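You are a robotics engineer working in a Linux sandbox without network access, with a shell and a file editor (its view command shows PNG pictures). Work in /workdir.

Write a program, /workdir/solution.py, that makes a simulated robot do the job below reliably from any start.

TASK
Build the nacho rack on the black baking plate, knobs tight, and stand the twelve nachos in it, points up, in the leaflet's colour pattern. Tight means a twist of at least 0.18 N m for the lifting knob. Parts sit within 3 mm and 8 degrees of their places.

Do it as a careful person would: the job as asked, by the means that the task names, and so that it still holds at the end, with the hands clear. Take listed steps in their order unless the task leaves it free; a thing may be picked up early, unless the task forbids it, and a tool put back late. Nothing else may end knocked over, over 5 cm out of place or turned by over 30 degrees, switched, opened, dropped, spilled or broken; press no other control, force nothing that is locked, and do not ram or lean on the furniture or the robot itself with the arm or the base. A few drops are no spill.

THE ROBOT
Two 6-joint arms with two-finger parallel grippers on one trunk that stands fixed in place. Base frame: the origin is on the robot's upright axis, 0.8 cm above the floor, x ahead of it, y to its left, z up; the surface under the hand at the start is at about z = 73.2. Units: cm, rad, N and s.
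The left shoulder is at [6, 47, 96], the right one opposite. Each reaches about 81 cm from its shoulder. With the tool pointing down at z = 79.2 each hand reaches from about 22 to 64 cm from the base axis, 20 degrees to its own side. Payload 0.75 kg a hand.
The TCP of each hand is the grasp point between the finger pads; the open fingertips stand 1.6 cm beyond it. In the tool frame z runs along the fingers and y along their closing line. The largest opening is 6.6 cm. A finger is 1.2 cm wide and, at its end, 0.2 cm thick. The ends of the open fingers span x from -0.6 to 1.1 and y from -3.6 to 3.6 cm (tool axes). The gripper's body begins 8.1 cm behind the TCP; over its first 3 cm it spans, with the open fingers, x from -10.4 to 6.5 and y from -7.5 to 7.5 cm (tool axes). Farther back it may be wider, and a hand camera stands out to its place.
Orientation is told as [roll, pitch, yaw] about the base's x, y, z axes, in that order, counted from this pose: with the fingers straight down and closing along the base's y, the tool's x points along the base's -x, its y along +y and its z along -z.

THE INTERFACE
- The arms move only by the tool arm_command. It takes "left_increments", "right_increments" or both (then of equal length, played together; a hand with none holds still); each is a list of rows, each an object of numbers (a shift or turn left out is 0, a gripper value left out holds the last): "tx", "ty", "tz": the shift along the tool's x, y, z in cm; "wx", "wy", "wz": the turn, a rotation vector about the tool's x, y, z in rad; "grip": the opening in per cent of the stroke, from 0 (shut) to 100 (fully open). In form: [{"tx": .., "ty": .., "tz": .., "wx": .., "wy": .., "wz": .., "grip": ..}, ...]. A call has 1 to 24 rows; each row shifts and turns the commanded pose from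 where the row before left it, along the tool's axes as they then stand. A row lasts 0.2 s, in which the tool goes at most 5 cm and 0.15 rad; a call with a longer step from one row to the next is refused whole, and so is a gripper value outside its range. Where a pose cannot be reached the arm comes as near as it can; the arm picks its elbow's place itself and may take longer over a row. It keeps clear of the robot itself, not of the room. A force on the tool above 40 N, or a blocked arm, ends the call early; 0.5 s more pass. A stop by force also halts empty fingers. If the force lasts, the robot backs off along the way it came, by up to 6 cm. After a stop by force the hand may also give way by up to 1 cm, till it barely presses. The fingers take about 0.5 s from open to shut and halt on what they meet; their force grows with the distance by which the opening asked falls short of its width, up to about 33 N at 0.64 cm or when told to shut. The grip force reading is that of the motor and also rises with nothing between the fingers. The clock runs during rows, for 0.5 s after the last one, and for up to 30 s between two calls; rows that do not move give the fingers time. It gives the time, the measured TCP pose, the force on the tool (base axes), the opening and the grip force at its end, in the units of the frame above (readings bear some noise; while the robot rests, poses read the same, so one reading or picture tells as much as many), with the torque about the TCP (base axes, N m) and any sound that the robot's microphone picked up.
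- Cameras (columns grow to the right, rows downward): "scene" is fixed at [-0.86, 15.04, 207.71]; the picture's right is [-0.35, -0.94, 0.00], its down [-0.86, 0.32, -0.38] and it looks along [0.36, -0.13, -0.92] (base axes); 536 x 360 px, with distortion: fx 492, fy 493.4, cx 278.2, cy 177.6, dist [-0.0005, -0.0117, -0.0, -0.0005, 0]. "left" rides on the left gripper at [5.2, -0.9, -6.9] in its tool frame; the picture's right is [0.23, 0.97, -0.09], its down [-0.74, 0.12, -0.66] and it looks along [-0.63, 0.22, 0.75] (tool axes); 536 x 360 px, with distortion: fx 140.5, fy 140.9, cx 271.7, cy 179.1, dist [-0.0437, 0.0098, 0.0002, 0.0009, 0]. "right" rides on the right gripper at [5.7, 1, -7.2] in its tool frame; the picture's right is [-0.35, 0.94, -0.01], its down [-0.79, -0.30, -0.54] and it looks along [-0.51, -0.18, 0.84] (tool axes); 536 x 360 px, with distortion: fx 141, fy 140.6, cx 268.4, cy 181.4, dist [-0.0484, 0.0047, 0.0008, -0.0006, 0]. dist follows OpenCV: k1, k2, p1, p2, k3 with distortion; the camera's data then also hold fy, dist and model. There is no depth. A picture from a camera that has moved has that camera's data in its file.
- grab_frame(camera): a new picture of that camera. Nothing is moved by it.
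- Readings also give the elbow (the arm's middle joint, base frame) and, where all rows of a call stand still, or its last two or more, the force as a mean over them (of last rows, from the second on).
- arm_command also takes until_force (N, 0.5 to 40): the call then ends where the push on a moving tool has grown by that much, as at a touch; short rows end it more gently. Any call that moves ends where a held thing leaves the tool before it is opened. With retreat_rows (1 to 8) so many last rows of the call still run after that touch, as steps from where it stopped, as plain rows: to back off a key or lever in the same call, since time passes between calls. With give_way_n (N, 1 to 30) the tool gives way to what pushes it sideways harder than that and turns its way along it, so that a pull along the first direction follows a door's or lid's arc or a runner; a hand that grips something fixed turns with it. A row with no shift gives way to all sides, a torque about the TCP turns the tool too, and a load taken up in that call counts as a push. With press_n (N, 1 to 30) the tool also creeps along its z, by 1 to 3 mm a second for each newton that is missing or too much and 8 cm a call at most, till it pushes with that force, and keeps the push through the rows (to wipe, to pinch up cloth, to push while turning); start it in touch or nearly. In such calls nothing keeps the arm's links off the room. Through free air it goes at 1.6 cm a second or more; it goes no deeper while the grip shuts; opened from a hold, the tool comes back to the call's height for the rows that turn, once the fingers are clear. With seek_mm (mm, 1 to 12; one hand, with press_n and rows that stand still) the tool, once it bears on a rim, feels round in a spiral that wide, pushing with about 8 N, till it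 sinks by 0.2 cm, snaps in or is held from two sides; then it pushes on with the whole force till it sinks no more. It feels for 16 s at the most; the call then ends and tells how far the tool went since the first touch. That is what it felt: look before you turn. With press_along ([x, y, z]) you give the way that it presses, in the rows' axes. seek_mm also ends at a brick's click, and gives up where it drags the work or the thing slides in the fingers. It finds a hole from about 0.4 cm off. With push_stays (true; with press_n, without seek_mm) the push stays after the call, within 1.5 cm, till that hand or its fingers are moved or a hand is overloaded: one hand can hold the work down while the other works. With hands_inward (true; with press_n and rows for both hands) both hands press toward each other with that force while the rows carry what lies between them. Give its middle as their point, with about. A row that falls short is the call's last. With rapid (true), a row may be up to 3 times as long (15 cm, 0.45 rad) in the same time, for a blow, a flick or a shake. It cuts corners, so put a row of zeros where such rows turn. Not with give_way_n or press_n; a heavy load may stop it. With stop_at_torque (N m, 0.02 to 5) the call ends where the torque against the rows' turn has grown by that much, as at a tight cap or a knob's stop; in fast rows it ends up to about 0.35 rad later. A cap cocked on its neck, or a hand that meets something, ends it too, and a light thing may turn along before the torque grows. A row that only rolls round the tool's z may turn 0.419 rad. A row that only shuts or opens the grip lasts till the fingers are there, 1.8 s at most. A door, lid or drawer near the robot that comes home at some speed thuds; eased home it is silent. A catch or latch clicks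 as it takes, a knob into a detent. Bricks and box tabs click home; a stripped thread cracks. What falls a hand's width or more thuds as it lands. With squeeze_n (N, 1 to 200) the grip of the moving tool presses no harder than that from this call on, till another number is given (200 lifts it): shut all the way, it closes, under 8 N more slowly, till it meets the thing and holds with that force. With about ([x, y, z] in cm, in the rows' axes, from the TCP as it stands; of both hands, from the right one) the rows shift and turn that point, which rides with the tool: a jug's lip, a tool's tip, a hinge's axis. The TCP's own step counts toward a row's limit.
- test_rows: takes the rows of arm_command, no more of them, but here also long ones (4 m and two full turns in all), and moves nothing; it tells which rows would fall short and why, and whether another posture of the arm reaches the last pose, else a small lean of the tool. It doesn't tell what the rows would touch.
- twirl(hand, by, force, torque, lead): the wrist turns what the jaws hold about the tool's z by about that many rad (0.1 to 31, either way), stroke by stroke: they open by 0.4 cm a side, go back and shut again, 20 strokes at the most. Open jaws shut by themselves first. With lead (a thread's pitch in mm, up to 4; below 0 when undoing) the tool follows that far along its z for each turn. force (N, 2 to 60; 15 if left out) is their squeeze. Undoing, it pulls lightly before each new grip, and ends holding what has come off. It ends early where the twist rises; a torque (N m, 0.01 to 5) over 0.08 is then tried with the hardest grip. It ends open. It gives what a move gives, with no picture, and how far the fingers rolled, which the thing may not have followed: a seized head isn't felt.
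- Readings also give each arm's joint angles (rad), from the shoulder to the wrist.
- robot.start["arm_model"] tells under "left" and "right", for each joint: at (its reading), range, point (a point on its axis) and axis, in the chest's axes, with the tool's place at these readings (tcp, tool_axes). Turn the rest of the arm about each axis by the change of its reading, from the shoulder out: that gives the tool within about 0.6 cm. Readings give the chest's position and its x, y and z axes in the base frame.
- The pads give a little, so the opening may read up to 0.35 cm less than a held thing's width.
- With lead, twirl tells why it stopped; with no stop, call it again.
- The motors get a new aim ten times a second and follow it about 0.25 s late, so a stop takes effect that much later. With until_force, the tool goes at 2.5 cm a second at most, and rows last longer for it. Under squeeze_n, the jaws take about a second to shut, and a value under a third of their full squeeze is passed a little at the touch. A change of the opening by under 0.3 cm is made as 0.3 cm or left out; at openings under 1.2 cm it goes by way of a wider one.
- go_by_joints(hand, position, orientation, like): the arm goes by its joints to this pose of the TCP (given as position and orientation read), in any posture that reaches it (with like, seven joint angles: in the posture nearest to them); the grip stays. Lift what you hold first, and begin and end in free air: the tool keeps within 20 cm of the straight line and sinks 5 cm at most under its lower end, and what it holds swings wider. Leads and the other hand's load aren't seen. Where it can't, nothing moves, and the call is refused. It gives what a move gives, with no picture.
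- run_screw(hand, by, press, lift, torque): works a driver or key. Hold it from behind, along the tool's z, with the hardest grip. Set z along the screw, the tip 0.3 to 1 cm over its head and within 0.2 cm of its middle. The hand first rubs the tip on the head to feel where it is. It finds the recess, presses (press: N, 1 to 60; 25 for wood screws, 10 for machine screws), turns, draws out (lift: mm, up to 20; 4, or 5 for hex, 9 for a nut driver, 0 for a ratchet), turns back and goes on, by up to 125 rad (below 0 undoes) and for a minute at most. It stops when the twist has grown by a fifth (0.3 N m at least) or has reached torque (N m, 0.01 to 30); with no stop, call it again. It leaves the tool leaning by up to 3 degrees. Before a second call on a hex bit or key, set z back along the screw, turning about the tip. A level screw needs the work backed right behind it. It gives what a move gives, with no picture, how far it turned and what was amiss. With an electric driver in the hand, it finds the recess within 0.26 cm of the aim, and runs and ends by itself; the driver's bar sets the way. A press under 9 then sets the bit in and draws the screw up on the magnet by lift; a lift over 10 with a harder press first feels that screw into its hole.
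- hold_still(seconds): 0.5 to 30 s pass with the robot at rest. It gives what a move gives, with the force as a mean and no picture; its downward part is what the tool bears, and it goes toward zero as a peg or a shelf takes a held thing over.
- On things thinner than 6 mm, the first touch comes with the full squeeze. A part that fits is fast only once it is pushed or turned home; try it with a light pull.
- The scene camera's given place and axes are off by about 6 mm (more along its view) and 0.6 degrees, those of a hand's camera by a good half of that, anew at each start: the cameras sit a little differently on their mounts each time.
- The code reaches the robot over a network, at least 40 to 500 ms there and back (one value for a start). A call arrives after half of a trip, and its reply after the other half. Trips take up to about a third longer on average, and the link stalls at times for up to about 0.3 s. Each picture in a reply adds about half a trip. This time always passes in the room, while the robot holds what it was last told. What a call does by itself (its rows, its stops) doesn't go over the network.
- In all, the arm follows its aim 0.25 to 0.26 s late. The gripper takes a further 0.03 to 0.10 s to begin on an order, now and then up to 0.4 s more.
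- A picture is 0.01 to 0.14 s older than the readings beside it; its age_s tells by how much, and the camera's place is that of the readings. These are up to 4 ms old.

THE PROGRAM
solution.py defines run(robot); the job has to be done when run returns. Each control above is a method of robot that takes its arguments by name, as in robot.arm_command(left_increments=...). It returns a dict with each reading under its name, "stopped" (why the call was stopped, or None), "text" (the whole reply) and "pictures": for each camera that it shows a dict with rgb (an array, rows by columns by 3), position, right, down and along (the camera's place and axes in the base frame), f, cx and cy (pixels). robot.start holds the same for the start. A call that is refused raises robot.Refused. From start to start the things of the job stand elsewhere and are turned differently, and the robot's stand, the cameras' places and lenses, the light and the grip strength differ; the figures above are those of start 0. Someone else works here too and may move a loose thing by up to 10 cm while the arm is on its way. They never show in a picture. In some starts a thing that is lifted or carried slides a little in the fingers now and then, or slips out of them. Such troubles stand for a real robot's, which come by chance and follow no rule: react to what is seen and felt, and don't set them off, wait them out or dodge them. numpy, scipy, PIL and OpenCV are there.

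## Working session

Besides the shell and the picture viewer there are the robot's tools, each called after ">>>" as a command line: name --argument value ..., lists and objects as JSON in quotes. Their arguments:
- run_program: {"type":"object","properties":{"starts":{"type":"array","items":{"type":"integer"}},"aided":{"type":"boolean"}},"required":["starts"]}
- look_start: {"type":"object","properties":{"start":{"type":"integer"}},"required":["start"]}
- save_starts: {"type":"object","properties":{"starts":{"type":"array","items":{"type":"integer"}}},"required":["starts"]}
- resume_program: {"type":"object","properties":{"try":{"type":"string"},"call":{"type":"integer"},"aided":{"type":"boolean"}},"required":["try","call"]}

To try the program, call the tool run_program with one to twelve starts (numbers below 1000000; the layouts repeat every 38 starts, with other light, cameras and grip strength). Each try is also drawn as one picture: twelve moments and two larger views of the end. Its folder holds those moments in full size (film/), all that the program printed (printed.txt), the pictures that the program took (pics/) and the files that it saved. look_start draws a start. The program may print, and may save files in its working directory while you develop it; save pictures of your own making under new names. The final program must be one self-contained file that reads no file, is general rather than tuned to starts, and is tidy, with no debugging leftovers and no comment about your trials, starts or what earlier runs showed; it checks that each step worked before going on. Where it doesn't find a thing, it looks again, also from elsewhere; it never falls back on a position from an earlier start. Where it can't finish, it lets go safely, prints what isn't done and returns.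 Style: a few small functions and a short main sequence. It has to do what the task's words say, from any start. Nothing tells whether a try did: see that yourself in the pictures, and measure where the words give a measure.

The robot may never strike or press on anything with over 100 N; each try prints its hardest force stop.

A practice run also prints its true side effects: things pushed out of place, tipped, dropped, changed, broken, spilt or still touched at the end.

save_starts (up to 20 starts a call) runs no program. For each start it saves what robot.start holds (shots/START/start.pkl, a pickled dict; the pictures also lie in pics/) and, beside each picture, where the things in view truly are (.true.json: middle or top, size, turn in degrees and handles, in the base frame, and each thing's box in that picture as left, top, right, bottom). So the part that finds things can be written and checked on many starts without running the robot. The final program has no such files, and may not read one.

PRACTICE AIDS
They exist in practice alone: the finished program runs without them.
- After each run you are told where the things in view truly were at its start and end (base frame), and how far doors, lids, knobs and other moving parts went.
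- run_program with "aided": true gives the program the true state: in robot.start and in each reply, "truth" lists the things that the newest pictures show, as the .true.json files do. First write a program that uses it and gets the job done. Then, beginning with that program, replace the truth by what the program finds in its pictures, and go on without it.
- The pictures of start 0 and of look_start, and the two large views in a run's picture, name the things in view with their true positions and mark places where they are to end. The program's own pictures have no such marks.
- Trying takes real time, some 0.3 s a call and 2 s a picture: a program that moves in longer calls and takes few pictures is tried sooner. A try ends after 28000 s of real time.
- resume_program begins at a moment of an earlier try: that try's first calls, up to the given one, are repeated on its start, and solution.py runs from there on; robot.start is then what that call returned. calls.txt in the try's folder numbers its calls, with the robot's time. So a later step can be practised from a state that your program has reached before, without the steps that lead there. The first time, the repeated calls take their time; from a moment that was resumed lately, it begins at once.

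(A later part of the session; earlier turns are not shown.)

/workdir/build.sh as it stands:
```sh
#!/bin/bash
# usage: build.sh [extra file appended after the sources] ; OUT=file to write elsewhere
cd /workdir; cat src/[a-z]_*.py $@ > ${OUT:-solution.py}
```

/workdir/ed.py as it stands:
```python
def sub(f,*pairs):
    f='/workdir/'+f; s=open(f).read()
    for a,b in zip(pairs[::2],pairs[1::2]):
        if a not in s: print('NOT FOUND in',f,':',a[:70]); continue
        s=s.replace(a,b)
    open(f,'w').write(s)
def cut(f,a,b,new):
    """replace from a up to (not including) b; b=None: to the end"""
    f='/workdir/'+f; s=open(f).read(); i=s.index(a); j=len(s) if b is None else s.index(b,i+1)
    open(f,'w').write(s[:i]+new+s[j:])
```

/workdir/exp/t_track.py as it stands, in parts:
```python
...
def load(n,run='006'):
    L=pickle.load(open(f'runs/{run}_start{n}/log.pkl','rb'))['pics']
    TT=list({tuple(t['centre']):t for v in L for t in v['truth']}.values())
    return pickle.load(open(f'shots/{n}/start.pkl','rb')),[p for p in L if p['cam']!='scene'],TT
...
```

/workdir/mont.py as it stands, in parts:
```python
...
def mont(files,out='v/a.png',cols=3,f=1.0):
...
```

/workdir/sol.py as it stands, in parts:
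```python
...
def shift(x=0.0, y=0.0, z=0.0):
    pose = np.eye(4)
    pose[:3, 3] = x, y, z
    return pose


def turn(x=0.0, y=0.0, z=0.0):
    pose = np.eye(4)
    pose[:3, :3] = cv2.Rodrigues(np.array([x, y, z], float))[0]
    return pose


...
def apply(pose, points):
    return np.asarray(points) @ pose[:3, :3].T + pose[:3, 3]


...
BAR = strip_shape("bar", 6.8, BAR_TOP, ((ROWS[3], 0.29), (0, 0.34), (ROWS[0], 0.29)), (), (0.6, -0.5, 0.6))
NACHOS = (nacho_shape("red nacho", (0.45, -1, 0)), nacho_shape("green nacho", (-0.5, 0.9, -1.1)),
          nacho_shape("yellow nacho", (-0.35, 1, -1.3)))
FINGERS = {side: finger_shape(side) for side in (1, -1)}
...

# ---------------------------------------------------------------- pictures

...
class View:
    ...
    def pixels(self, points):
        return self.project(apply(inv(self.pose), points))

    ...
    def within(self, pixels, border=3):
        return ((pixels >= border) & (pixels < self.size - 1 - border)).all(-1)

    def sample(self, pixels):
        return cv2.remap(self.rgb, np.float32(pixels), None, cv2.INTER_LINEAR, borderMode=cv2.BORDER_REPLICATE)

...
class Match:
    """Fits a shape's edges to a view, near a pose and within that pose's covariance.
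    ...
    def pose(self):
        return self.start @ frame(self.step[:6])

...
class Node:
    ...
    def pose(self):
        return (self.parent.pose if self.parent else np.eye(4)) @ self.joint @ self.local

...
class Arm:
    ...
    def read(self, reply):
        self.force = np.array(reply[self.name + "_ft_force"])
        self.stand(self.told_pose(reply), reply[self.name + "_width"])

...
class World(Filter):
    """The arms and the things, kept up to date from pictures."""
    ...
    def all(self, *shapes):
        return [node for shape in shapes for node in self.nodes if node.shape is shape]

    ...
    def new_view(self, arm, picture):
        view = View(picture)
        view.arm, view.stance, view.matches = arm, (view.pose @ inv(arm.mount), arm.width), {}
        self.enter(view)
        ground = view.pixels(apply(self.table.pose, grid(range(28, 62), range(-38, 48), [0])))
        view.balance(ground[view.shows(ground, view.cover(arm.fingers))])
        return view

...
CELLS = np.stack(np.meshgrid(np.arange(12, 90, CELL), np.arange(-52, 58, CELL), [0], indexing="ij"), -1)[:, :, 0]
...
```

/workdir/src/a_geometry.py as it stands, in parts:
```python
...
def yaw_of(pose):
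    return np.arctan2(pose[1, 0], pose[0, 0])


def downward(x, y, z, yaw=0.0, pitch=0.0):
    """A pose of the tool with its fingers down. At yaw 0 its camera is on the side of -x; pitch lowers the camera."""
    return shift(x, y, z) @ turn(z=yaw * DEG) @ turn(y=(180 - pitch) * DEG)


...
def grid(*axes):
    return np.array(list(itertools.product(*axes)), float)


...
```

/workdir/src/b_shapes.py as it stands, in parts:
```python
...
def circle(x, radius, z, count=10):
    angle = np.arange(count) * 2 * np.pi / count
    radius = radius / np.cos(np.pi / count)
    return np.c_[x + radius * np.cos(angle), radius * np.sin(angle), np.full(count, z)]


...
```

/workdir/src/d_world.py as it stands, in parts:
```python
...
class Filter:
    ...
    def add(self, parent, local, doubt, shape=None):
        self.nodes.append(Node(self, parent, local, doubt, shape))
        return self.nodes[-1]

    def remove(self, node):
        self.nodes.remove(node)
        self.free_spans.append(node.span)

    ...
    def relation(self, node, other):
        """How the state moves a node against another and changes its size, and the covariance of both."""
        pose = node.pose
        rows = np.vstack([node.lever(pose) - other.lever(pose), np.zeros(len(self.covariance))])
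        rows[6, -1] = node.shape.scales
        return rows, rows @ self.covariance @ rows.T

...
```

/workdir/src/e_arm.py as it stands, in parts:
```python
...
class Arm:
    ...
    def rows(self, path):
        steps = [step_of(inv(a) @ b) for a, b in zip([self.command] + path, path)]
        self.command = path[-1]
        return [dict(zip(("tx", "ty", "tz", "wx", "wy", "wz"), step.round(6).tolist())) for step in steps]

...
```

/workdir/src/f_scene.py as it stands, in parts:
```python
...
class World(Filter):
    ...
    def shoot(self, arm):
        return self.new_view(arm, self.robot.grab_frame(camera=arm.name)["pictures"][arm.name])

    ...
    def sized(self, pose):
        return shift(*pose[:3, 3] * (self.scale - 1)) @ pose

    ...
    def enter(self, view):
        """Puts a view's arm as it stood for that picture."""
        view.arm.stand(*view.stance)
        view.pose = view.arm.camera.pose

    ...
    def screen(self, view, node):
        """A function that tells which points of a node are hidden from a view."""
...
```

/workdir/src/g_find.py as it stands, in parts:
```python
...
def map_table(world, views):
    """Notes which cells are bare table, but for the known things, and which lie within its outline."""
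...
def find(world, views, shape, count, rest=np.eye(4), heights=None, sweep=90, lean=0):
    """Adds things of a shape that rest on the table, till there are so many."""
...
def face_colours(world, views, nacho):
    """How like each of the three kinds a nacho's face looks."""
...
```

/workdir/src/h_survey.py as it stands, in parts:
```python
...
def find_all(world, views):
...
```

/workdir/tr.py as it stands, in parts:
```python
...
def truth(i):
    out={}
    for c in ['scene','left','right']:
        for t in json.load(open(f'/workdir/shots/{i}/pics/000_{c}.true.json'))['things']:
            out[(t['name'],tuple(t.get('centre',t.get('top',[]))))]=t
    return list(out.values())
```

```bash
cd /workdir && cat src/g_find.py src/h_survey.py exp/x_spy.py exp/x_survey.py exp/x_noise.py
```

```text
# ---------------------------------------------------------------- finding things

CELL = 0.3
CELLS = np.stack(np.meshgrid(np.arange(12, 90, CELL), np.arange(-52, 58, CELL), [0], indexing="ij"), -1)[:, :, 0]


def top_map(world, views, colour, height):
    """How like a colour the cells at a height over the table look, as a mean over the views that show them."""
    points, total, weights = apply(world.table.pose @ shift(z=height), CELLS), 0, 0.03
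    for view in views:
        world.enter(view)
        pixels, sight = view.pixels(points), view.pose[:3, 3] - points
        shown = view.shows(pixels, view.cover(view.arm.fingers + world.things, points[0, 0, 2] - 0.2))
        weight = shown * (sight[..., 2] * 25 / (sight ** 2).sum(-1)) ** 2
        total, weights = total + weight * view.likeness(pixels, colour), weights + weight
    return np.float32(total / weights)


def candidates(maps, allowed, shape, size, rest, sweep):
    """Poses on the table, best first, at which maps of some heights are high within a shape and low around it."""
    reach = int(norm(apply(rest, shape.corners)[:, :2], axis=1).max() * size / CELL) + 6
    patch = grid(*[np.arange(-reach, reach + 1) * CELL / size] * 2, [0]).reshape(2 * reach + 1, -1, 3)
    yaws = np.arange(-sweep, sweep + 0.01, 35 / shape.radius) * DEG
    scores = np.zeros((len(yaws),) + CELLS.shape[:2], np.float32)
    for (height, likeness), (score, yaw) in itertools.product(maps.items(), zip(scores, yaws)):
        outside = shape.distance(apply(inv(turn(z=yaw) @ rest), patch + (0, 0, height)))
        inner, outer = outside < 0.1, abs(outside - 0.9) < 0.45
        score += cv2.filter2D(likeness, -1, (inner / inner.sum() - outer / outer.sum()) / len(maps))
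    best, yaws = scores.max(0) * allowed, yaws[scores.argmax(0)]
    while best.max() > 0.15:
        cell = np.unravel_index(best.argmax(), best.shape)
        pose = shift(*CELLS[cell]) @ turn(z=yaws[cell]) @ rest
        yield pose, best.max()
        best[(shape.distance(apply(inv(pose), CELLS)) < 1) & (norm(CELLS - CELLS[cell], axis=-1) < 4)] = 0


def map_table(world, views):
    """Notes which cells are bare table, but for the known things, and which lie within its outline."""
    bare = top_map(world, views, TABLE_COLOUR, 0) > 0.3
    for thing in world.things:
        bare |= thing.distance(apply(world.table.pose, CELLS + (0, 0, 0.5))) < 1.5
    bare = cv2.morphologyEx(np.uint8(bare), cv2.MORPH_OPEN, np.ones((7, 7)))
    hull = cv2.convexHull(cv2.findNonZero(bare)) if bare.any() else np.zeros((1, 2), np.int32)
    world.bare = cv2.morphologyEx(bare, cv2.MORPH_CLOSE, np.ones((5, 5)))
    world.surface = cv2.fillConvexPoly(np.zeros_like(bare), hull, 1)


def find_leaflet(world):
    ahead = (CELLS[..., 0] > 42) & (abs(CELLS[..., 1]) < 30) & world.surface
    for pose, score in candidates({0.2: np.float32(1 - world.bare)}, ahead, LEAFLET, 1, np.eye(4), 35):
        if DEBUG: print('  leaflet %.2f' % score, pose[:2, 3])
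        return world.add(world.table, pose, np.zeros(6), LEAFLET)
    return None


def confirm(world, views, thing):
    """Matches a new thing in all views, and drops it unless they bear it out."""
    saved = world.save()
    views = sorted(views, key=lambda view: norm(view.pose[:3, 3] - thing.middle))
    for view in views * 2:
        world.see(view, [thing])
    matches = [view.matches[thing] for view in views if thing in view.matches]
    weights = np.array([match.count * match.share for match in matches])
    thing.q = weights @ [match.quality for match in matches] / (weights.sum() + 3)
    if thing.q > 0.62:
        return True
    world.restore(saved)
    world.remove(thing)
    return False


def find(world, views, shape, count, rest=np.eye(4), heights=None, sweep=90, lean=0):
    """Adds things of a shape that rest on the table, till there are so many."""
    tries, wide = 4 * count + 3, 0.25 + shape.radius / 25
    if len(world.all(shape)) < count:
        heights = heights or [shape.bodies[0][:, 2].max()]
        maps = {height: top_map(world, views, COLOURS[shape], height * world.scale) for height in heights}
        for pose, score in candidates(maps, world.surface, shape, world.scale, rest, sweep):
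            middle = apply(world.table.pose @ pose, shape.middle)
            if any(other.distance(middle) < 0.1 for other in world.things):
                continue
            thing = world.add(world.table, pose, (wide, wide, 0, lean * DEG, 0, (2 + 25 / shape.radius) * DEG), shape)
            confirm(world, views, thing)
            if DEBUG: print('  %s score %.2f q %.2f'%(shape.name, score, thing.q), pose[:2, 3], step_of(inv(pose) @ thing.local)[[0,1,3,5]])
            tries -= 1
            if len(world.all(shape)) >= count or not tries:
                break


def face_colours(world, views, nacho):
    """How like each of the three kinds a nacho's face looks."""
    total, weights = np.zeros(3), 0.02
    for view in views:
        world.enter(view)
        sight = apply(inv(nacho.pose), view.pose[:3, 3])
        points = apply(nacho.pose, np.array([(-0.7, 0, 1.8), (0.7, 0, 1.8), (0, 0, 2.2), (0, 0, 3)]) * nacho.size)
        pixels = view.pixels(points)
        weight = (view.within(pixels) & ~world.screen(view, nacho)(points, 1.2)) * (25 * sight[1] / (sight @ sight)) ** 2
        total += [view.likeness(pixels[None], COLOURS[kind])[0] @ weight for kind in NACHOS]
        weights += weight.sum()
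    return total / weights


def find_slotted_nachos(world, views, board):
    nachos = [world.add(board, world.sized(slot), IN_SLOT, NACHOS[0]) for slot in BOARD_SLOTS]
    for nacho, likeness in [(nacho, face_colours(world, views, nacho)) for nacho in nachos]:
        nacho.shape = NACHOS[likeness.argmax()]
        if DEBUG: print('  slot', likeness)
        if likeness.max() < 0.3:
            world.remove(nacho)

DEBUG = False

# ---------------------------------------------------------------- the survey

# Where the left hand looks from: x, y, height over the table, yaw and pitch. The right hand mirrors it.
LOOKOUTS = ((38, 38, 19, 0, 0), (52, 36, 21, 0, 15), (46, 36, 19, -85, 0), (47, 20, 21, -10, 15),
            (44, 9, 20, -70, 10), (35, 12, 19, -5, 0), (25, 10, 19, 0, -10), (28, 27, 21, 0, -10))


def rest_pose(world, arm):
    return downward(34, 36 * arm.side, world.table.pose[2, 3] + 22, -60 * arm.side)


def look_round(world, lookouts):
    views = []
    for arm in world.arms:
        for x, y, height, yaw, pitch in lookouts:
            arm.move(downward(x, y * arm.side, world.table.pose[2, 3] + height, yaw * arm.side, pitch))
            views.append(world.shoot(arm))
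        arm.move(rest_pose(world, arm))
    return views


def find_all(world, views):
    stances = [(arm.reading, arm.width) for arm in world.arms]
    map_table(world, views)
    for shape, count in ((PLATE, 1), (BOARD, 2), (RAIL, 4), (BAR, 2)):
        find(world, views, shape, count)
    for board in world.all(BOARD):
        find_slotted_nachos(world, views, board)
    find(world, views, KNOB, 2, heights=[2.3], sweep=0)
    for shape in NACHOS:
        find(world, views, shape, 4, heights=[1.9, 2.8], lean=4)
    for view in views:
        world.see(view)
    map_table(world, views)
    find_leaflet(world)
    for arm, stance in zip(world.arms, stances):
        arm.stand(*stance)


import pickle
np.set_printoptions(precision=2,suppress=True,linewidth=200)
class Spy:
    def __init__(s,r): s.r=r; s.start=r.start; s.Refused=r.Refused; s.log=[]
    def __getattr__(s,name):
        def f(**kw):
            out=getattr(s.r,name)(**kw); s.log.append((name,kw,dict(out))); return out
        return f
import pickle
np.set_printoptions(precision=2,suppress=True,linewidth=200)
class Spy:
    def __init__(s,r): s.r=r; s.start=r.start; s.Refused=r.Refused; s.log=[]
    def __getattr__(s,name):
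        def f(**kw):
            out=getattr(s.r,name)(**kw); s.log.append((name,kw,dict(out))); return out
        return f
def run(robot):
    robot=Spy(robot); W=World(robot)
    for arm in W.arms: arm.move(rest_pose(W,arm))
    V=look_round(W,LOOKOUTS); n=len(robot.log); E=[]
    if FINE:
      rng=np.random.default_rng(0)
      for arm in W.arms:
        for k in range(6):
            T=downward(rng.uniform(36,44),arm.side*rng.uniform(2,10),84,-90*arm.side,rng.uniform(0,20)); e=[]
            for P,kw in [(shift(z=6)@T,{}),(shift(z=1)@T,{})]+[(T,{})]*4+[(shift(z=-.4)@T,dict(pace=.3)),(shift(z=-2)@T,dict(pace=.5))]:
                arm.move(P,**kw); e.append(step_of(inv(P)@arm.tool.pose)*[10,10,10,1e3,1e3,1e3])
            E.append(e)
        arm.move(shift(z=10)@T,rest_pose(W,arm))
      print(np.sqrt(np.mean(np.square(E),0)))
    pickle.dump(dict(start=dict(robot.start),log=robot.log,n=n,E=E),open('log.pkl','wb'))
FINE=True
BACKLASH=np.array([2.5, 15, 6, 3.5, 3.5, 4]) / 1000
def nudge(self,error,beta,thr):
    rows=self.tool.lever(self.tool.pose)
    J=np.stack([rows[:,link.span][:,axis] for link,axis in zip(self.links[1:],(5,4,4,5,4,5))],1)
    w=1/np.array([.02,.02,.03,.012,.012,.002]); d=1/np.array([.01,.02,.005,.01,.015,.015])
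    way=np.linalg.lstsq(np.vstack([J*w[:,None],np.diag(d)]),np.r_[error*w,np.zeros(6)],rcond=None)[0]
    slack=self.slack; s=np.sign(way)*(abs(way)>thr*np.array([.001,.0015,.003,.002,.002,.002]))
    if s[1]<0: s[1]=way[1]=0
    take=s*np.maximum(beta*BACKLASH-s*slack,0)*(beta>=0)
    self.world.drive({self:[self.pose_of(self.angles(self.command)+way+take)]})
def run(robot):
    W=World(robot); arm=W.arms[0]; W.arms[1].move(rest_pose(W,W.arms[1])); rng=np.random.default_rng(0); R={}
    for k in range(10):
      T=downward(rng.uniform(36,44),arm.side*rng.uniform(3,10),80+4,-90*arm.side,rng.uniform(0,20))
      for key in [(-1,1,1),(.5,1,1),(.5,.7,1),(1,.7,1),(.8,.5,1.5)]:
        beta,g,thr=key
        arm.move(shift(*rng.uniform(-3,0,1),*rng.uniform(0,3,1),4)@T,shift(z=1.3)@T)
        def err(): 
            p=arm.tool.pose; above=p[2,3]-T[2,3]; e=step_of(inv(p)@shift(z=above)@T); return above,e,norm(np.r_[e[:3],e[5]*10])
        hist=[]
        for n in range(10):
            above,e,off=err(); hist.append(off)
            if off<.06 and above<.12 or above<-.12: break
            drop=np.clip(above*.6,0,.4)
            nudge(arm,g*e+np.r_[T[:3,:3].T@[0,0,-drop],0,0,0],beta,thr)
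        a0=above
        for m in range(4):
            nudge(arm,.5*e+np.r_[T[:3,:3].T@[0,0,-.35-above],0,0,0],beta,thr); above,e,off2=err()
            if above<-.25: break
        R.setdefault(key,[]).append([n,m,abs(a0)*10,hist[0]*10,hist[min(n,3)]*10,off*10,off2*10])
    for key,r in R.items(): print(key,np.mean(r,0),np.sort(np.array(r)[:,-1])[-3:])
```

```bash
cd /workdir && cat exp/t_find.py exp/t_track.py exp/ov.py exp/plot.py tr.py mont.py; ls runs; du -sh runs/* | tail -30; df -h . | tail -1
```

```text
from t_track import *
def survey(n,run='006'):
    st,L,TT=load(n,run); W=S.World(st); V=[]
    for p in L:
        arm=W.arms[p['cam']=='right']; arm.read(p['st']); V.append(W.new_view(arm,p['pic']))
    S.map_table(W,V); S.find(W,V,S.PLATE,1); S.find(W,V,S.BOARD,2); S.find(W,V,S.RAIL,4); S.find(W,V,S.LEAFLET,1,heights=[0.4],sweep=35); S.find(W,V,S.BAR,2)
    for b in W.all(S.BOARD): S.find_slotted_nachos(W,V,b)
    S.find(W,V,S.KNOB,2,heights=[2.3])
    for sh in S.NACHOS: S.find(W,V,sh,4,heights=[1.9,2.8],lean=12)
    for v in V: W.see(v)
    S.map_table(W,V)
    return W,V,TT
def errs(W,TT):
    P=np.array([tpose(t)[:3,3] for t in TT]); Q=np.array([min((x.pose[:3,3] for x in W.all(SH[t['name']])),key=lambda q:np.linalg.norm(q-p),default=np.zeros(3)) for t,p in zip(TT,P)])
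    d=Q-P; r=P-P.mean(0); t=np.c_[-r[:,1],r[:,0],0*r[:,0]]; a=(t*(d-d.mean(0))).sum()/(t*t).sum()
    return np.r_[d.mean(0),a/S.DEG],np.linalg.norm(d-d.mean(0)-a*t,axis=1)
if __name__=='__main__':
  S.DEBUG=len(sys.argv)==2
  for n in map(int,sys.argv[1:]):
    t0=time.time(); W,V,TT=survey(n); g,e=errs(W,TT)
    print(n,'%.0fs'%(time.time()-t0),[len(W.all(s)) for s in S.COLOURS],g,'max %.2f'%e.max(),['%.2f %.3f'%(x.q,x.size) for x in W.all(S.LEAFLET)],[round(np.degrees(np.arccos(x.pose[2,2]))) for x in W.all(*S.NACHOS) if x.parent is W.table],'minq %.2f'%min(getattr(x,'q',1) for x in W.things))
    import cv2
    cv2.imwrite(f'/tmp/bare{n:02}.png',(W.bare*155+W.surface*100)[::-1,::-1])
    for x in W.all(S.LEAFLET):
        P=S.apply(x.pose,S.apply(S.PAGE,S.grid(np.arange(31,0,-.1),np.arange(21.6,-21.6,-.1),[0]))*x.size).reshape(310,-1,3); acc=0; ws=1e-9
        for v in V:
            W.enter(v); u=v.pixels(P); d=v.pose[:3,3]-P; w=v.shows(u,v.cover(v.arm.fingers))*(20*(d@(x.pose@S.PAGE)[:3,2]).clip(0)/(d*d).sum(-1))**6; acc=acc+v.sample(u)*w[...,None]; ws=ws+w
        cv2.imwrite(f'/tmp/page{n:02}.png',(acc/ws[...,None]*[180,160,180])[...,::-1].clip(0,255))
import sys,time; sys.path[:0]=['/workdir','/workdir/exp']
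import sol as S, pickle, numpy as np
from ov import draw,drawm
from mont import mont
np.set_printoptions(precision=2,suppress=True,linewidth=200)
SH={'baking plate':S.PLATE,'slotted rail':S.RAIL,'clamp bar':S.BAR,'beetroot nacho':S.NACHOS[0],'spinach nacho':S.NACHOS[1],'corn nacho':S.NACHOS[2]}
def load(n,run='006'):
    L=pickle.load(open(f'runs/{run}_start{n}/log.pkl','rb'))['pics']
    TT=list({tuple(t['centre']):t for v in L for t in v['truth']}.values())
    return pickle.load(open(f'shots/{n}/start.pkl','rb')),[p for p in L if p['cam']!='scene'],TT
def tpose(t): return S.shift(*t['centre'][:2],t['foot_top_z'][0])@S.turn(z=(t['yaw']+90*(t['name']=='clamp bar'))*S.DEG)
if __name__=='__main__':
  for n in map(int,sys.argv[1:]):
    st,L,TT=load(n); W=S.World(st); rng=np.random.default_rng(n); h=[t for t in TT if 'plate' in t['name']][0]['foot_top_z'][0]
    for t in sorted(TT,key=lambda t:list(SH).index(t['name'])):
        if 'nacho' in t['name']: continue
        sg=S.spread(1,0,0,4); x=W.add(W.table,S.shift(z=-h)@tpose(t)@S.frame(sg*rng.standard_normal(6)*.7),sg,SH[t['name']]); x.t=t; W.things.append(x)
    ims=[]; t0=time.time()
    V=[]
    for p in L:
        arm=W.arms[p['cam']=='right']; arm.read(p['st']); V.append(W.new_view(arm,p['pic']))
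    for v in V+V: W.see(v)
    for v in V:
        W.enter(v)
        if len(sys.argv)==2: print(' '.join('%s %d:%.2f'%(k.shape.name[0],m.count,m.quality) for k,m in v.matches.items() if m and m.count)); ims.append(drawm(S,v,1))
    print(n,'time %.1f'%(time.time()-t0),'h %.2f %.2f'%(h,W.table.pose[2,3]),'scale %.3f %.3f'%(W.scale,W.things[0].t['size'][0]/23),np.array([np.linalg.norm(S.step_of(np.linalg.inv(tpose(x.t))@tpose(W.things[0].t)@np.linalg.inv(W.things[0].pose)@x.pose)[:2]) for x in W.things]).ravel())
    if ims: mont(ims,'v/a.png',3)
import cv2, numpy as np
from numpy.linalg import inv
from scipy.spatial import ConvexHull
def draw(S,view,nodes,f=2,hull=False,crop=None):
    im=cv2.resize(np.ascontiguousarray(view.picture['rgb'][...,::-1]),None,fx=f,fy=f,interpolation=cv2.INTER_CUBIC)
    for n in nodes:
        if not n.shape: continue
        T=inv(view.pose)@n.pose; s=n.size
        r=n.shape.edges
        if len(r):
            sight=inv(T)[:3,3]-r[:,:3]*s; r=r[((sight*r[:,6:9]).sum(1)>0)&((sight*r[:,9:12]).sum(1)<0)]
            P=r[:,:3]*s
        else: P=np.zeros((0,3))
        if hull or not len(n.shape.edges):
            r=np.array(sum((S.outline(b,1,.3) for b in n.shape.bodies),[])); sight=inv(T)[:3,3]-r[:,:3]*s; r=r[((sight*r[:,6:9]).sum(1)>0)&((sight*r[:,9:12]).sum(1)<0)]; P=np.vstack([P,r[:,:3]*s])
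        px=view.project(S.apply(T,P)); px=px[view.within(px,0)]
        for u,v in (px+.5)*f-.5: cv2.circle(im,(int(u*16),int(v*16)),8 if f<3 else 14,(255,0,255),-1,cv2.LINE_AA,4)
    if crop is not None:
        c=view.project(S.apply(inv(view.pose),np.array(crop[0]))); w,h=crop[1]
        im=cv2.getRectSubPix(im,(int(w*f),int(h*f)),tuple(map(float,(c+.5)*f)))
    return im

def drawm(S,view,f=2,crop=None):
    im=cv2.resize(np.ascontiguousarray(view.picture['rgb'][...,::-1]),None,fx=f,fy=f,interpolation=cv2.INTER_CUBIC)
    for n,m in view.matches.items():
        if not m or not m.count: continue
        px=view.pixels(S.apply(n.pose,m.rows[:,:3]*n.size))
        for (u,v),ok in zip((px+.5)*f-.5,m.fits): cv2.circle(im,(int(u*16),int(v*16)),8 if f<3 else 14,(255,0,0) if ok>.5 else (0,0,255),-1,cv2.LINE_AA,4)
    if crop is not None:
        c=view.pixels(np.array(crop[0])); w,h=crop[1]
        im=cv2.getRectSubPix(im,(int(w*f),int(h*f)),tuple(map(float,(c+.5)*f)))
    return im
import cv2,numpy as np
def plot(curves,title='',size=(400,330),same=False):
    im=np.full((size[1],size[0],3),255,np.uint8); X=np.concatenate([c[0] for c in curves]); Y=np.concatenate([c[1] for c in curves])
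    for (x,y),col in zip(curves,[(0,0,0),(0,0,255),(0,160,0),(255,0,0),(200,0,200),(0,160,200)]*4):
        P=np.int32(np.c_[10+(size[0]-20)*(np.array(x)-X.min())/(np.ptp(X)+1e-9),size[1]-10-(size[1]-35)*(np.array(y)-Y.min())/(np.ptp(Y)+1e-9)])
        cv2.polylines(im,[P],False,col,1,cv2.LINE_AA)
        for p in P: cv2.circle(im,tuple(map(int,p)),1,col,-1)
    cv2.putText(im,'%s x[%.1f,%.1f] y[%.1f,%.1f]'%(title,X.min(),X.max(),Y.min(),Y.max()),(3,14),0,.45,(0,0,0),1); cv2.rectangle(im,(0,0),size,(99,99,99)); return im
import json,glob
def truth(i):
    out={}
    for c in ['scene','left','right']:
        for t in json.load(open(f'/workdir/shots/{i}/pics/000_{c}.true.json'))['things']:
            out[(t['name'],tuple(t.get('centre',t.get('top',[]))))]=t
    return list(out.values())
import cv2, numpy as np, sys
def mont(files,out='v/a.png',cols=3,f=1.0):
    ims=[]
    for p in files:
        im=cv2.imread(p) if isinstance(p,str) else p
        im=cv2.resize(im,None,fx=f,fy=f,interpolation=cv2.INTER_CUBIC if f>=1 else cv2.INTER_AREA)
        if isinstance(p,str): cv2.putText(im,p.split('/')[-1][:-4],(3,14),0,0.5,(0,255,255),1)
        ims.append(im)
    while len(ims)%cols: ims.append(np.zeros_like(ims[0]))
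    cv2.imwrite(out,np.vstack([np.hstack(ims[i:i+cols]) for i in range(0,len(ims),cols)]))
if __name__=='__main__':
    mont(sys.argv[4:],sys.argv[1],int(sys.argv[2]),float(sys.argv[3]))
003_start0
004_start11
004_start19
004_start21
005_start19
006_start0
006_start10
006_start14
006_start17
006_start21
006_start22
006_start25
006_start27
006_start29
006_start32
006_start35
006_start4
007_start1
007_start2
007_start38
008_start38
009_start38
010_start38
010_start40
13M	runs/003_start0
54M	runs/004_start11
57M	runs/004_start19
55M	runs/004_start21
43M	runs/005_start19
15M	runs/006_start0
16M	runs/006_start10
16M	runs/006_start14
16M	runs/006_start17
16M	runs/006_start21
16M	runs/006_start22
15M	runs/006_start25
16M	runs/006_start27
15M	runs/006_start29
16M	runs/006_start32
16M	runs/006_start35
16M	runs/006_start4
20M	runs/007_start1
21M	runs/007_start2
21M	runs/007_start38
7.1M	runs/008_start38
8.0M	runs/009_start38
5.0M	runs/010_start38
4.8M	runs/010_start40
/dev/vda        252G  2.0G   80G   3% /
```

View /workdir/start0/pics/000_scene.png

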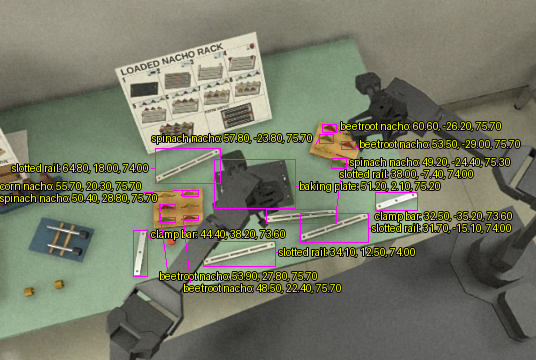

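```bash
cd /workdir && cat > exp/replay.py <<'E'
import sys,time; sys.path[:0]=['/workdir','/workdir/exp']
import sol as S, pickle, numpy as np, cv2, glob
from ov import draw,drawm
from mont import mont
from tr import truth
np.set_printoptions(precision=2,suppress=True,linewidth=200)
SH={'baking plate':S.PLATE,'slotted rail':S.RAIL,'clamp bar':S.BAR,'beetroot nacho':S.NACHOS[0],'spinach nacho':S.NACHOS[1],'corn nacho':S.NACHOS[2]}
def tpose(t): return S.shift(*t['centre'][:2],t['foot_top_z'][0])@S.turn(z=(t['yaw']+90*(t['name']=='clamp bar'))*S.DEG)
class R0:
    def __init__(s,st): s.start=st
def views(path):
    D=pickle.load(open(path,'rb')); W=S.World(R0(D['start'])); V=[]
    for name,kw,rep in D['log'][:D.get('n')]:
        if name=='grab_frame':
            arm=W.arms[kw['camera']=='right']; V.append(W.new_view(arm,rep['pictures'][arm.name]))
        else:
            for a in W.arms: a.read(rep)
    return W,V
def errs(W,n):
    TT=[t for t in truth(n%38) if t['name'] in SH]
    P=np.array([tpose(t)[:3,3] for t in TT]); Q=np.array([min((x.pose[:3,3] for x in W.all(SH[t['name']])),key=lambda q:np.linalg.norm(q-p),default=np.zeros(3)) for t,p in zip(TT,P)])
    d=Q-P; r=P-P.mean(0); t=np.c_[-r[:,1],r[:,0],0*r[:,0]]; m=np.median(d,0); a=(t*(d-m)).sum()/(t*t).sum()
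    return np.r_[m,a/S.DEG],np.linalg.norm(d-m-a*t,axis=1)
def topview(W,f=2,title=''):
    im=np.dstack([W.surface*60,W.bare*90+W.surface*60,W.surface*60]).astype(np.uint8); im=cv2.resize(im,None,fx=f,fy=f,interpolation=0)
    col={'plate':(30,30,30),'board':(60,140,200),'rail':(255,255,255),'bar':(200,200,255),'knob':(0,60,255),'red nacho':(0,0,160),'green nacho':(0,255,0),'yellow nacho':(0,255,255),'leaflet':(255,120,0)}
    for name,c in col.items():
      for x in W.nodes:
        if x.shape and x.shape.name==name:
            p=(S.apply(x.pose,x.shape.corners*x.size)[:,:2]-S.CELLS[0,0,:2])/S.CELL*f; h=cv2.convexHull(np.int32(p[:,::-1]))
            cv2.polylines(im,[h],True,c,1) if name=='leaflet' else cv2.fillConvexPoly(im,h,c)
    im=np.ascontiguousarray(im[::-1,::-1]); cv2.putText(im,title,(3,16),0,.6,(0,255,255),2); return im
if __name__=='__main__':
    S.DEBUG=len(sys.argv)==2; ims=[]
    for a in sys.argv[1:]:
        n=int(a.split('start')[1].strip('/')); t0=time.time(); W,V=views(a+'/log.pkl'); S.find_all(W,V); g,e=errs(W,n)
        print(n,'%.0fs'%(time.time()-t0),[len(W.all(s)) for s in S.COLOURS],g,'max %.2f'%e.max(),'loose',[round(np.degrees(np.arccos(x.pose[2,2]))) for x in W.all(*S.NACHOS) if x.parent is W.table],'minq %.2f'%min(getattr(x,'q',1) for x in W.things),flush=True)
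        cv2.imwrite(f'/tmp/top{n%38:02}.png',topview(W,1,str(n%38)))
        pickle.dump(dict(scale=W.scale,table=W.table.pose[2,3],bare=W.bare,surface=W.surface,things=[(x.shape.name,x.pose,x.parent.shape.name if x.parent.shape else None) for x in W.things+W.all(S.LEAFLET)]),open(f'/workdir/lay/{n%38}.pkl','wb'))
E
mkdir -p lay; OUT=sol.py ./build.sh && python exp/replay.py runs/007_start1 runs/007_start2 runs/007_start38 && python mont.py v/a.png 3 1.3 /tmp/top0[012].png
```

```text
1 7s [1, 2, 4, 2, 2, 4, 4, 4] [-0.1  -0.31 -0.17 -0.45] max 0.13 loose [] minq 0.85
2 8s [1, 2, 4, 2, 2, 4, 4, 2] [ 0.29  0.64  0.13 -0.58] max 52.92 loose [] minq 0.83
38 7s [1, 2, 4, 2, 2, 4, 4, 4] [-0.33  0.27  0.29  0.23] max 0.11 loose [0] minq 0.78
```

View /workdir/v/a.png

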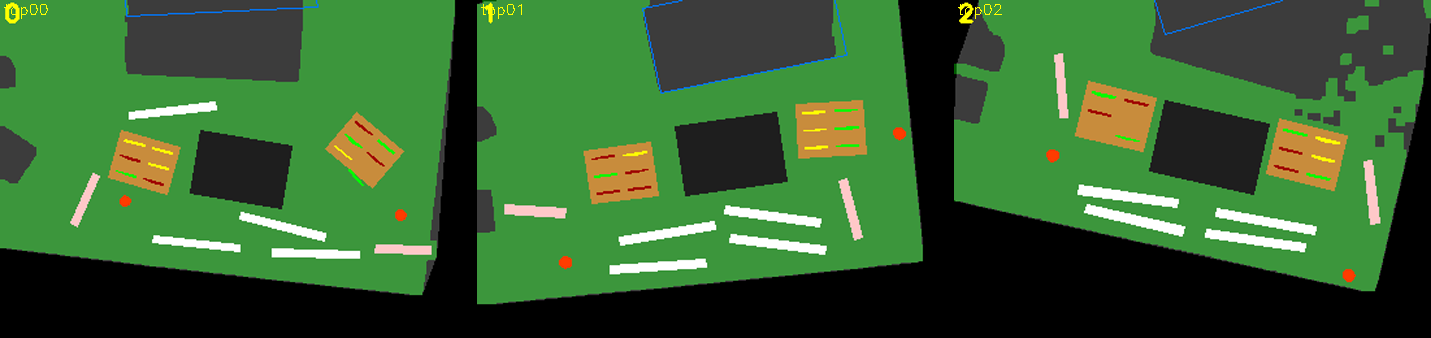

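```bash
cd /workdir && cat > /tmp/reach.py <<'E'
import sys; sys.path[:0]=['/workdir/exp']
from replay import *
st=pickle.load(open('shots/0/start.pkl','rb'))
print([ (np.round(j['range'],2).tolist()) for j in st['arm_model']['left']['joints']] if 'joints' in st['arm_model']['left'] else st['arm_model']['left'])
print([k for k in st])
for n in range(38):
    out=[]; T=[t for t in truth(n) if t['name'] in SH]
    for t in T:
        if 'plate' in t['name']: pl=t; continue
        P=tpose(t); offs={'slotted rail':[-4,0,4],'clamp bar':[-3,0,3]}.get(t['name'],[0]); need=None
        for p in range(0,61,5):
            d=min(np.linalg.norm(G[:3,3]-19.97*G[:3,2]-(6,47*s,96)) for s in (1,-1) for o in offs for y in (0,180) for G in [P@S.downward(o,0,3,y,p)])
            if d<59.8: need=p; break
        if need is None: out.append('%s(%.0f,%.0f,%.0f):+%.1f'%(t['name'].split()[1],*t['centre'][:2],np.degrees(S.yaw_of(P)),d-59.8))
        elif need>30: out.append('%s:%d'%(t['name'].split()[1],need))
    print(n,len(T),'plate %.0f %.0f %.0f'%(*pl['centre'][:2],pl['yaw']),' '.join(out))
E
python /tmp/reach.py
```

```text
{'at': [0.9451, 0.46129, 0.0, 1.10741, -0.00087, 1.59017, 0.94073], 'range': [[-3.05433, 3.05433], [-1.81514, 1.22173], [0.0, 0.0], [0.03491, 3.10669], [-3.05433, 3.05433], [-1.8326, 2.19911], [-3.05433, 3.05433]], 'point': [[6.0, 47.0, -4.8], [6.0, 47.0, 0.0], [6.0, 47.0, 0.0], [16.94, 31.86, 24.21], [28.66, 15.65, 24.26], [34.51, 7.54, 24.28], [34.42, 7.69, 13.81]], 'axis': [[0.0, 0.0, -1.0], [0.8105, 0.5857, 0.0], [0.0, 0.0, 0.0], [0.8105, 0.5857, 0.0], [-0.5857, 0.8105, -0.0021], [0.8105, 0.5857, 0.0009], [0.0094, -0.0145, 0.9999]], 'slides': [False, False, False, False, False, False, False], 'tcp': [34.33, 7.83, 4.31], 'tool_axes': [[-1.0, 0.0035, 0.0087], [0.0036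, 0.9999, 0.0145], [-0.0086, 0.0145, -0.9999]]}
['stopped', 'text', 'time_s', 'left_position', 'left_orientation', 'left_ft_force', 'left_moment', 'left_width', 'left_gripper_force', 'left_joint angles', 'left_elbow', 'right_position', 'right_orientation', 'right_ft_force', 'right_moment', 'right_width', 'right_gripper_force', 'right_joint angles', 'right_elbow', 'chest position', 'chest axes', 'pictures', 'arm_model']
0 16 plate 51 2 -100 
1 16 plate 55 -0 -81 nacho(65,-27,93):+0.6 nacho(64,-19,94):+1.2
2 16 plate 56 -2 -103 nacho(68,23,-104):+7.4 nacho(66,15,76):+6.8 nacho(64,24,77):+2.8
3 16 plate 49 2 -81 
4 16 plate 58 -0 102 nacho(72,-22,-106):+2.3 nacho:50 nacho:40
5 16 plate 47 2 78 
6 16 plate 48 4 -93 
7 16 plate 52 6 -77 nacho(65,-20,135):+1.5
8 16 plate 50 8 -80 nacho(61,-16,117):+5.2 nacho(58,-10,-63):+1.2
9 16 plate 49 14 -72 
10 16 plate 52 3 -89 rail(64,2,-89):+2.6
11 16 plate 46 7 -102 
12 16 plate 54 7 -100 
13 16 plate 51 1 -98 
14 16 plate 54 -2 -109 nacho(62,17,80):+1.1
15 16 plate 54 -3 -82 nacho(66,18,94):+0.7
16 16 plate 51 16 -95 nacho(58,-12,119):+3.1 nacho:40
17 16 plate 44 -11 -105 nacho(63,15,63):+7.5 nacho(59,16,62):+4.0 nacho(59,8,-116):+1.6
18 16 plate 54 -5 -108 nacho(64,22,73):+4.7 nacho(62,16,-106):+3.7 nacho(66,14,74):+7.7
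19 16 plate 52 4 -73 
20 16 plate 55 -1 -87 nacho(64,28,67):+2.8 nacho(62,22,-112):+3.4 nacho(68,27,-112):+7.0
21 16 plate 36 -3 -91 
22 16 plate 57 7 -111 nacho(65,26,-123):+1.5 nacho(69,32,57):+1.5
23 16 plate 46 1 -84 
24 16 plate 46 2 -115 
25 16 plate 50 -5 -82 
26 16 plate 59 5 -95 nacho(65,31,70):+2.6 nacho(66,23,70):+7.4
27 16 plate 48 -0 -2 
28 16 plate 46 14 3 nacho:40 nacho:35 nacho(58,-10,118):+1.2 nacho(61,-8,118):+2.6
29 16 plate 56 4 -103 
30 16 plate 56 2 -110 nacho(69,28,-94):+4.8 nacho(68,21,-92):+4.5 nacho(65,21,88):+0.7
31 16 plate 44 1 -82 
32 16 plate 45 -8 -114 rail:35
33 16 plate 44 -10 -112 nacho(58,12,64):+2.8
34 16 plate 58 5 -95 
35 16 plate 58 6 -76 nacho(69,-21,-83):+6.0 nacho(68,-14,99):+6.8 nacho(64,-15,99):+2.9
36 16 plate 50 8 -83 
37 16 plate 52 -5 -84 
```

```bash
cd /workdir
cat > /tmp/t.py <<'E'
import sys; sys.path[:0]=['/workdir/exp']
from replay import *
S.DEBUG=True
W,V=views('runs/007_start2/log.pkl'); S.find_all(W,V)
ims=[]
for v in V:
    W.enter(v); ims.append(np.uint8((v.rgb[...,::-1]*140).clip(0,255)))
mont(ims,'v/a.png',4,.75)
E
python /tmp/t.py | grep slot
```

```text
  slot [0.91 0.   0.  ]
  slot [0.01 0.   0.14]
  slot [0.   0.94 0.01]
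  slot [0.   0.7  0.01]
  slot [0.88 0.   0.  ]
  slot [0.   0.   0.13]
  slot [0.   0.   0.38]
  slot [0.   0.   0.49]
  slot [0.   0.91 0.01]
  slot [0.   0.72 0.02]
  slot [0.94 0.   0.  ]
  slot [0.91 0.   0.  ]
```

View /workdir/v/a.png

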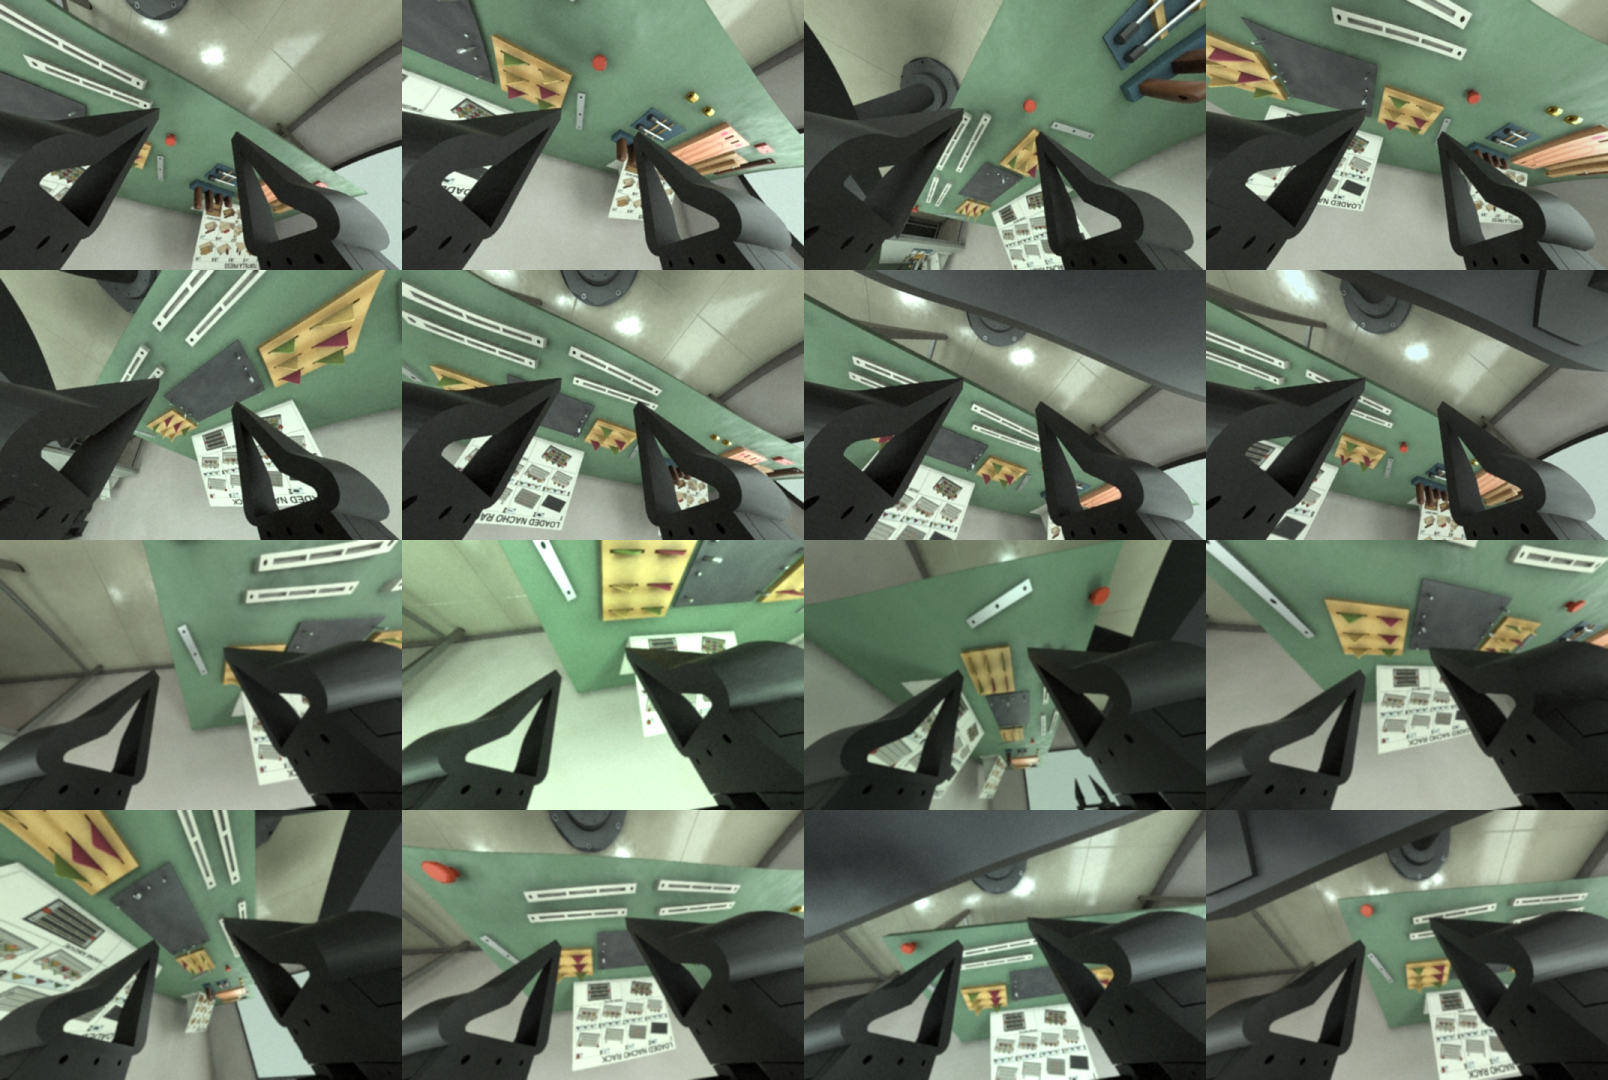

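```bash
cd /workdir && python - <<'E'
from ed import *
sub('exp/replay.py',"""    D=pickle.load(open(path,'rb')); W=S.World(R0(D['start'])); V=[]
""","""    D=pickle.load(open(path,'rb'))
    if 'pics' in D:
        n=int(path.split('start')[1].split('/')[0])
        D=dict(start=pickle.load(open(f'/workdir/shots/{n}/start.pkl','rb')),log=[e for p in D['pics'] if p['cam']!='scene' for e in [('a',{},p['st']),('grab_frame',dict(camera=p['cam']),dict(pictures={p['cam']:p['pic']}))]])
    W=S.World(R0(D['start'])); V=[]
""")
E
cat > /tmp/t.py <<'E'
import sys; sys.path[:0]=['/workdir/exp']
from replay import *
for r in ['007_start2','007_start38','006_start14','006_start27','006_start21','006_start22']:
    W,V=views(f'runs/{r}/log.pkl'); S.find_all(W,V); n=int(r.split('start')[1])%38
    if '007' in r:
        G=np.array([cv2.GaussianBlur(np.float32(v.picture['rgb']),(0,0),.6).mean((0,1))/v.rgb.mean((0,1)) for v in V]); print(G[:,1].round()); print(G[:,0]/G[:,1]); print(G[:,2]/G[:,1])
    for b in W.all(S.BOARD):
        for slot in S.BOARD_SLOTS:
            P=b.pose@W.sized(slot); x=min(W.all(*S.NACHOS),key=lambda x:np.linalg.norm(x.pose[:3,3]-P[:3,3])); new=np.linalg.norm(x.pose[:3,3]-P[:3,3])>1
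            if new: x=W.add(b,W.sized(slot),S.IN_SLOT,S.NACHOS[2])
            if x.shape is S.NACHOS[2]:
                L=S.face_colours(W,V,x); ms=[]; F=[]
                for v in V:
                    W.enter(v); rows,sure=W.relation(x,v.arm.camera); m=S.Match(v,x,sure,W.screen(v,x)); sight=S.apply(np.linalg.inv(x.pose),v.pose[:3,3]); d=np.linalg.norm(sight)
                    if m.count and d<36 and abs(sight[1])/d>.3:
                        ms.append(m.fits[m.rows[:,2]>1.3].mean())
                        pts=S.apply(x.pose,np.array([(0,0,2.2)])); c=np.log(v.sample(v.pixels(pts)[None])[0,0]+.03)
                        pb=S.apply(b.pose,S.grid([0],[-5,-2,0,2,5],[1.5])); cb=np.median(np.log(v.sample(v.pixels(pb)[None])[0]+.03),0); c=c-cb; F.append([c[0]-c[1],c[2]-c[1],c[1]])
                tr=[t['name'][:4] for t in truth(n) if np.linalg.norm(np.array(t['centre'][:2])-P[:2,3])<1.5]
                print(n,tr,'%.2f'%L[2],np.array(ms),np.median(F,0) if F else '')
            if new: W.remove(x)
E
python /tmp/t.py 2>/dev/null
```

```text
[123. 118. 123. 132. 113. 116. 122. 141. 124.  88. 135. 118. 116. 118. 102. 123.]
[1.12 1.13 1.14 1.13 1.15 1.13 1.12 1.12 1.06 1.18 1.11 1.07 1.08 1.07 1.09 1.05]
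[1.   1.   1.01 1.01 1.01 1.   1.   1.   1.06 1.14 1.09 1.06 1.07 1.06 1.03 1.05]
2 [] 0.13 [0.97 0.99 0.99] [-0.02 -0.08 -0.36]
2 ['corn'] 0.13 [0.88 0.79 0.88 0.92] [-0.03 -0.06 -0.19]
2 [] 0.37 [0.67 0.12 0.1  0.68] [ 0.02 -0.14 -0.47]
2 [] 0.48 [0.72] [-0.03 -0.11 -0.47]
[102.  92. 112. 107.  98. 116. 106. 110. 128. 120. 137. 130. 131. 127. 119. 134.]
[1.11 1.12 1.13 1.12 1.12 1.12 1.12 1.11 1.16 1.14 1.19 1.15 1.17 1.15 1.14 1.15]
[1.08 1.08 1.1  1.08 1.09 1.09 1.09 1.08 1.01 1.   1.04 1.01 1.02 1.02 1.   1.01]
0 [] 0.01 [0.11] [-0.02  0.05  0.05]
0 [] 0.58 [0.41 0.27] [-0.04 -0.23 -0.06]
0 ['corn'] 0.64 [0.88 0.93 1.   0.96] [-0.04 -0.25 -0.27]
0 [] 0.51 [0.86 0.96 0.95] [-0.01 -0.23 -0.37]
0 [] 0.52 [1.   0.82 0.93 0.93] [-0.04 -0.2  -0.28]
14 [] 0.64 [] 
14 ['corn'] 0.63 [0.5  0.69] [ 0.16 -0.22 -0.19]
14 [] 0.00 [0. 0.] [-0.06  0.08  0.06]
14 [] 0.59 [0.93] [ 0.14 -0.2  -0.26]
14 [] 0.50 [0.71 0.91] [ 0.03 -0.14 -0.27]
27 [] 0.81 [0.91 0.19 0.36] [-0.03 -0.2  -0.42]
27 [] 0.79 [0.56 0.39] [-0.02 -0.16 -0.36]
27 ['corn'] 0.87 [0.93] [-0.06 -0.2  -0.1 ]
27 [] 0.01 [0.03 0.03 0.11 0.  ] [-0.03  0.04  0.11]
21 [] 0.64 [0.08] [-0.04 -0.18 -0.16]
21 [] 0.66 [0.92] [-0.05 -0.2  -0.37]
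21 ['corn'] 0.72 [0.97] [-0.03 -0.28 -0.28]
21 [] 0.41 [0.99] [-0.   -0.3  -0.39]
21 ['spin'] 0.09 [] 
22 [] 0.84 [0.8  0.92] [ 0.02 -0.34 -0.37]
22 [] 0.04 [0.16 0.11 0.  ] [-0.01  0.03  0.06]
22 ['corn'] 0.97 [0.87 0.88] [-0.   -0.32 -0.34]
22 [] 0.92 [0.83 0.81 0.56 0.45] [-0.08 -0.19 -0.07]
```

```bash
cd /workdir && cat > /tmp/t.py <<'E'
import sys; sys.path[:0]=['/workdir/exp']
from replay import *
W,V=views('runs/004_start21/log.pkl'); V=V[::2]; S.map_table(W,V); S.find(W,V,S.PLATE,1); S.find(W,V,S.RAIL,4)
p=W.all(S.PLATE)[0]; print(W.scale,p.q); C=[]
for v in V:
    W.enter(v)
    for x in (-9.9,9.9):
        c=S.apply(p.pose,np.array([(x,-5.7,2),(x,0,2),(x,5.7,2)])*p.size); s=v.pose[:3,3]-c[1]
        if v.within(v.pixels(c)).all() and not W.screen(v,p)(c,1).any(): C.append((np.linalg.norm(v.pixels(c[1])-v.pixels(c[1]+(0,0,1))),v,x))
C.sort(key=lambda c:-c[0]); ims=[]
for s,v,x in C[:4]:
    W.enter(v); f=5; im=cv2.resize(np.ascontiguousarray(v.picture['rgb'][...,::-1]),None,fx=f,fy=f,interpolation=cv2.INTER_CUBIC)
    for y in (-5.7,-1.9,0,1.9,5.7):
        for z in (.7,2,2.5,3,3.5,4,4.5):
            u=(v.pixels(S.apply(p.pose,np.array((x,y,z))*p.size))+.5)*f-.5; cv2.circle(im,tuple(map(int,u)),2,(0,0,255) if z%1==0 else (0,255,255),-1)
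    c=(v.pixels(S.apply(p.pose,np.array((x,0,2))*p.size))+.5)*f; ims.append(cv2.getRectSubPix(im,(700,450),tuple(map(float,c)))); print(s)
mont(ims,'v/a.png',2)
E
python /tmp/t.py 2>&1 | tail
```

```text
0.9690060946520008 0.7469660165423974
11.347744345697434
6.367536100146926
5.994115345159786
5.74660328612039
```

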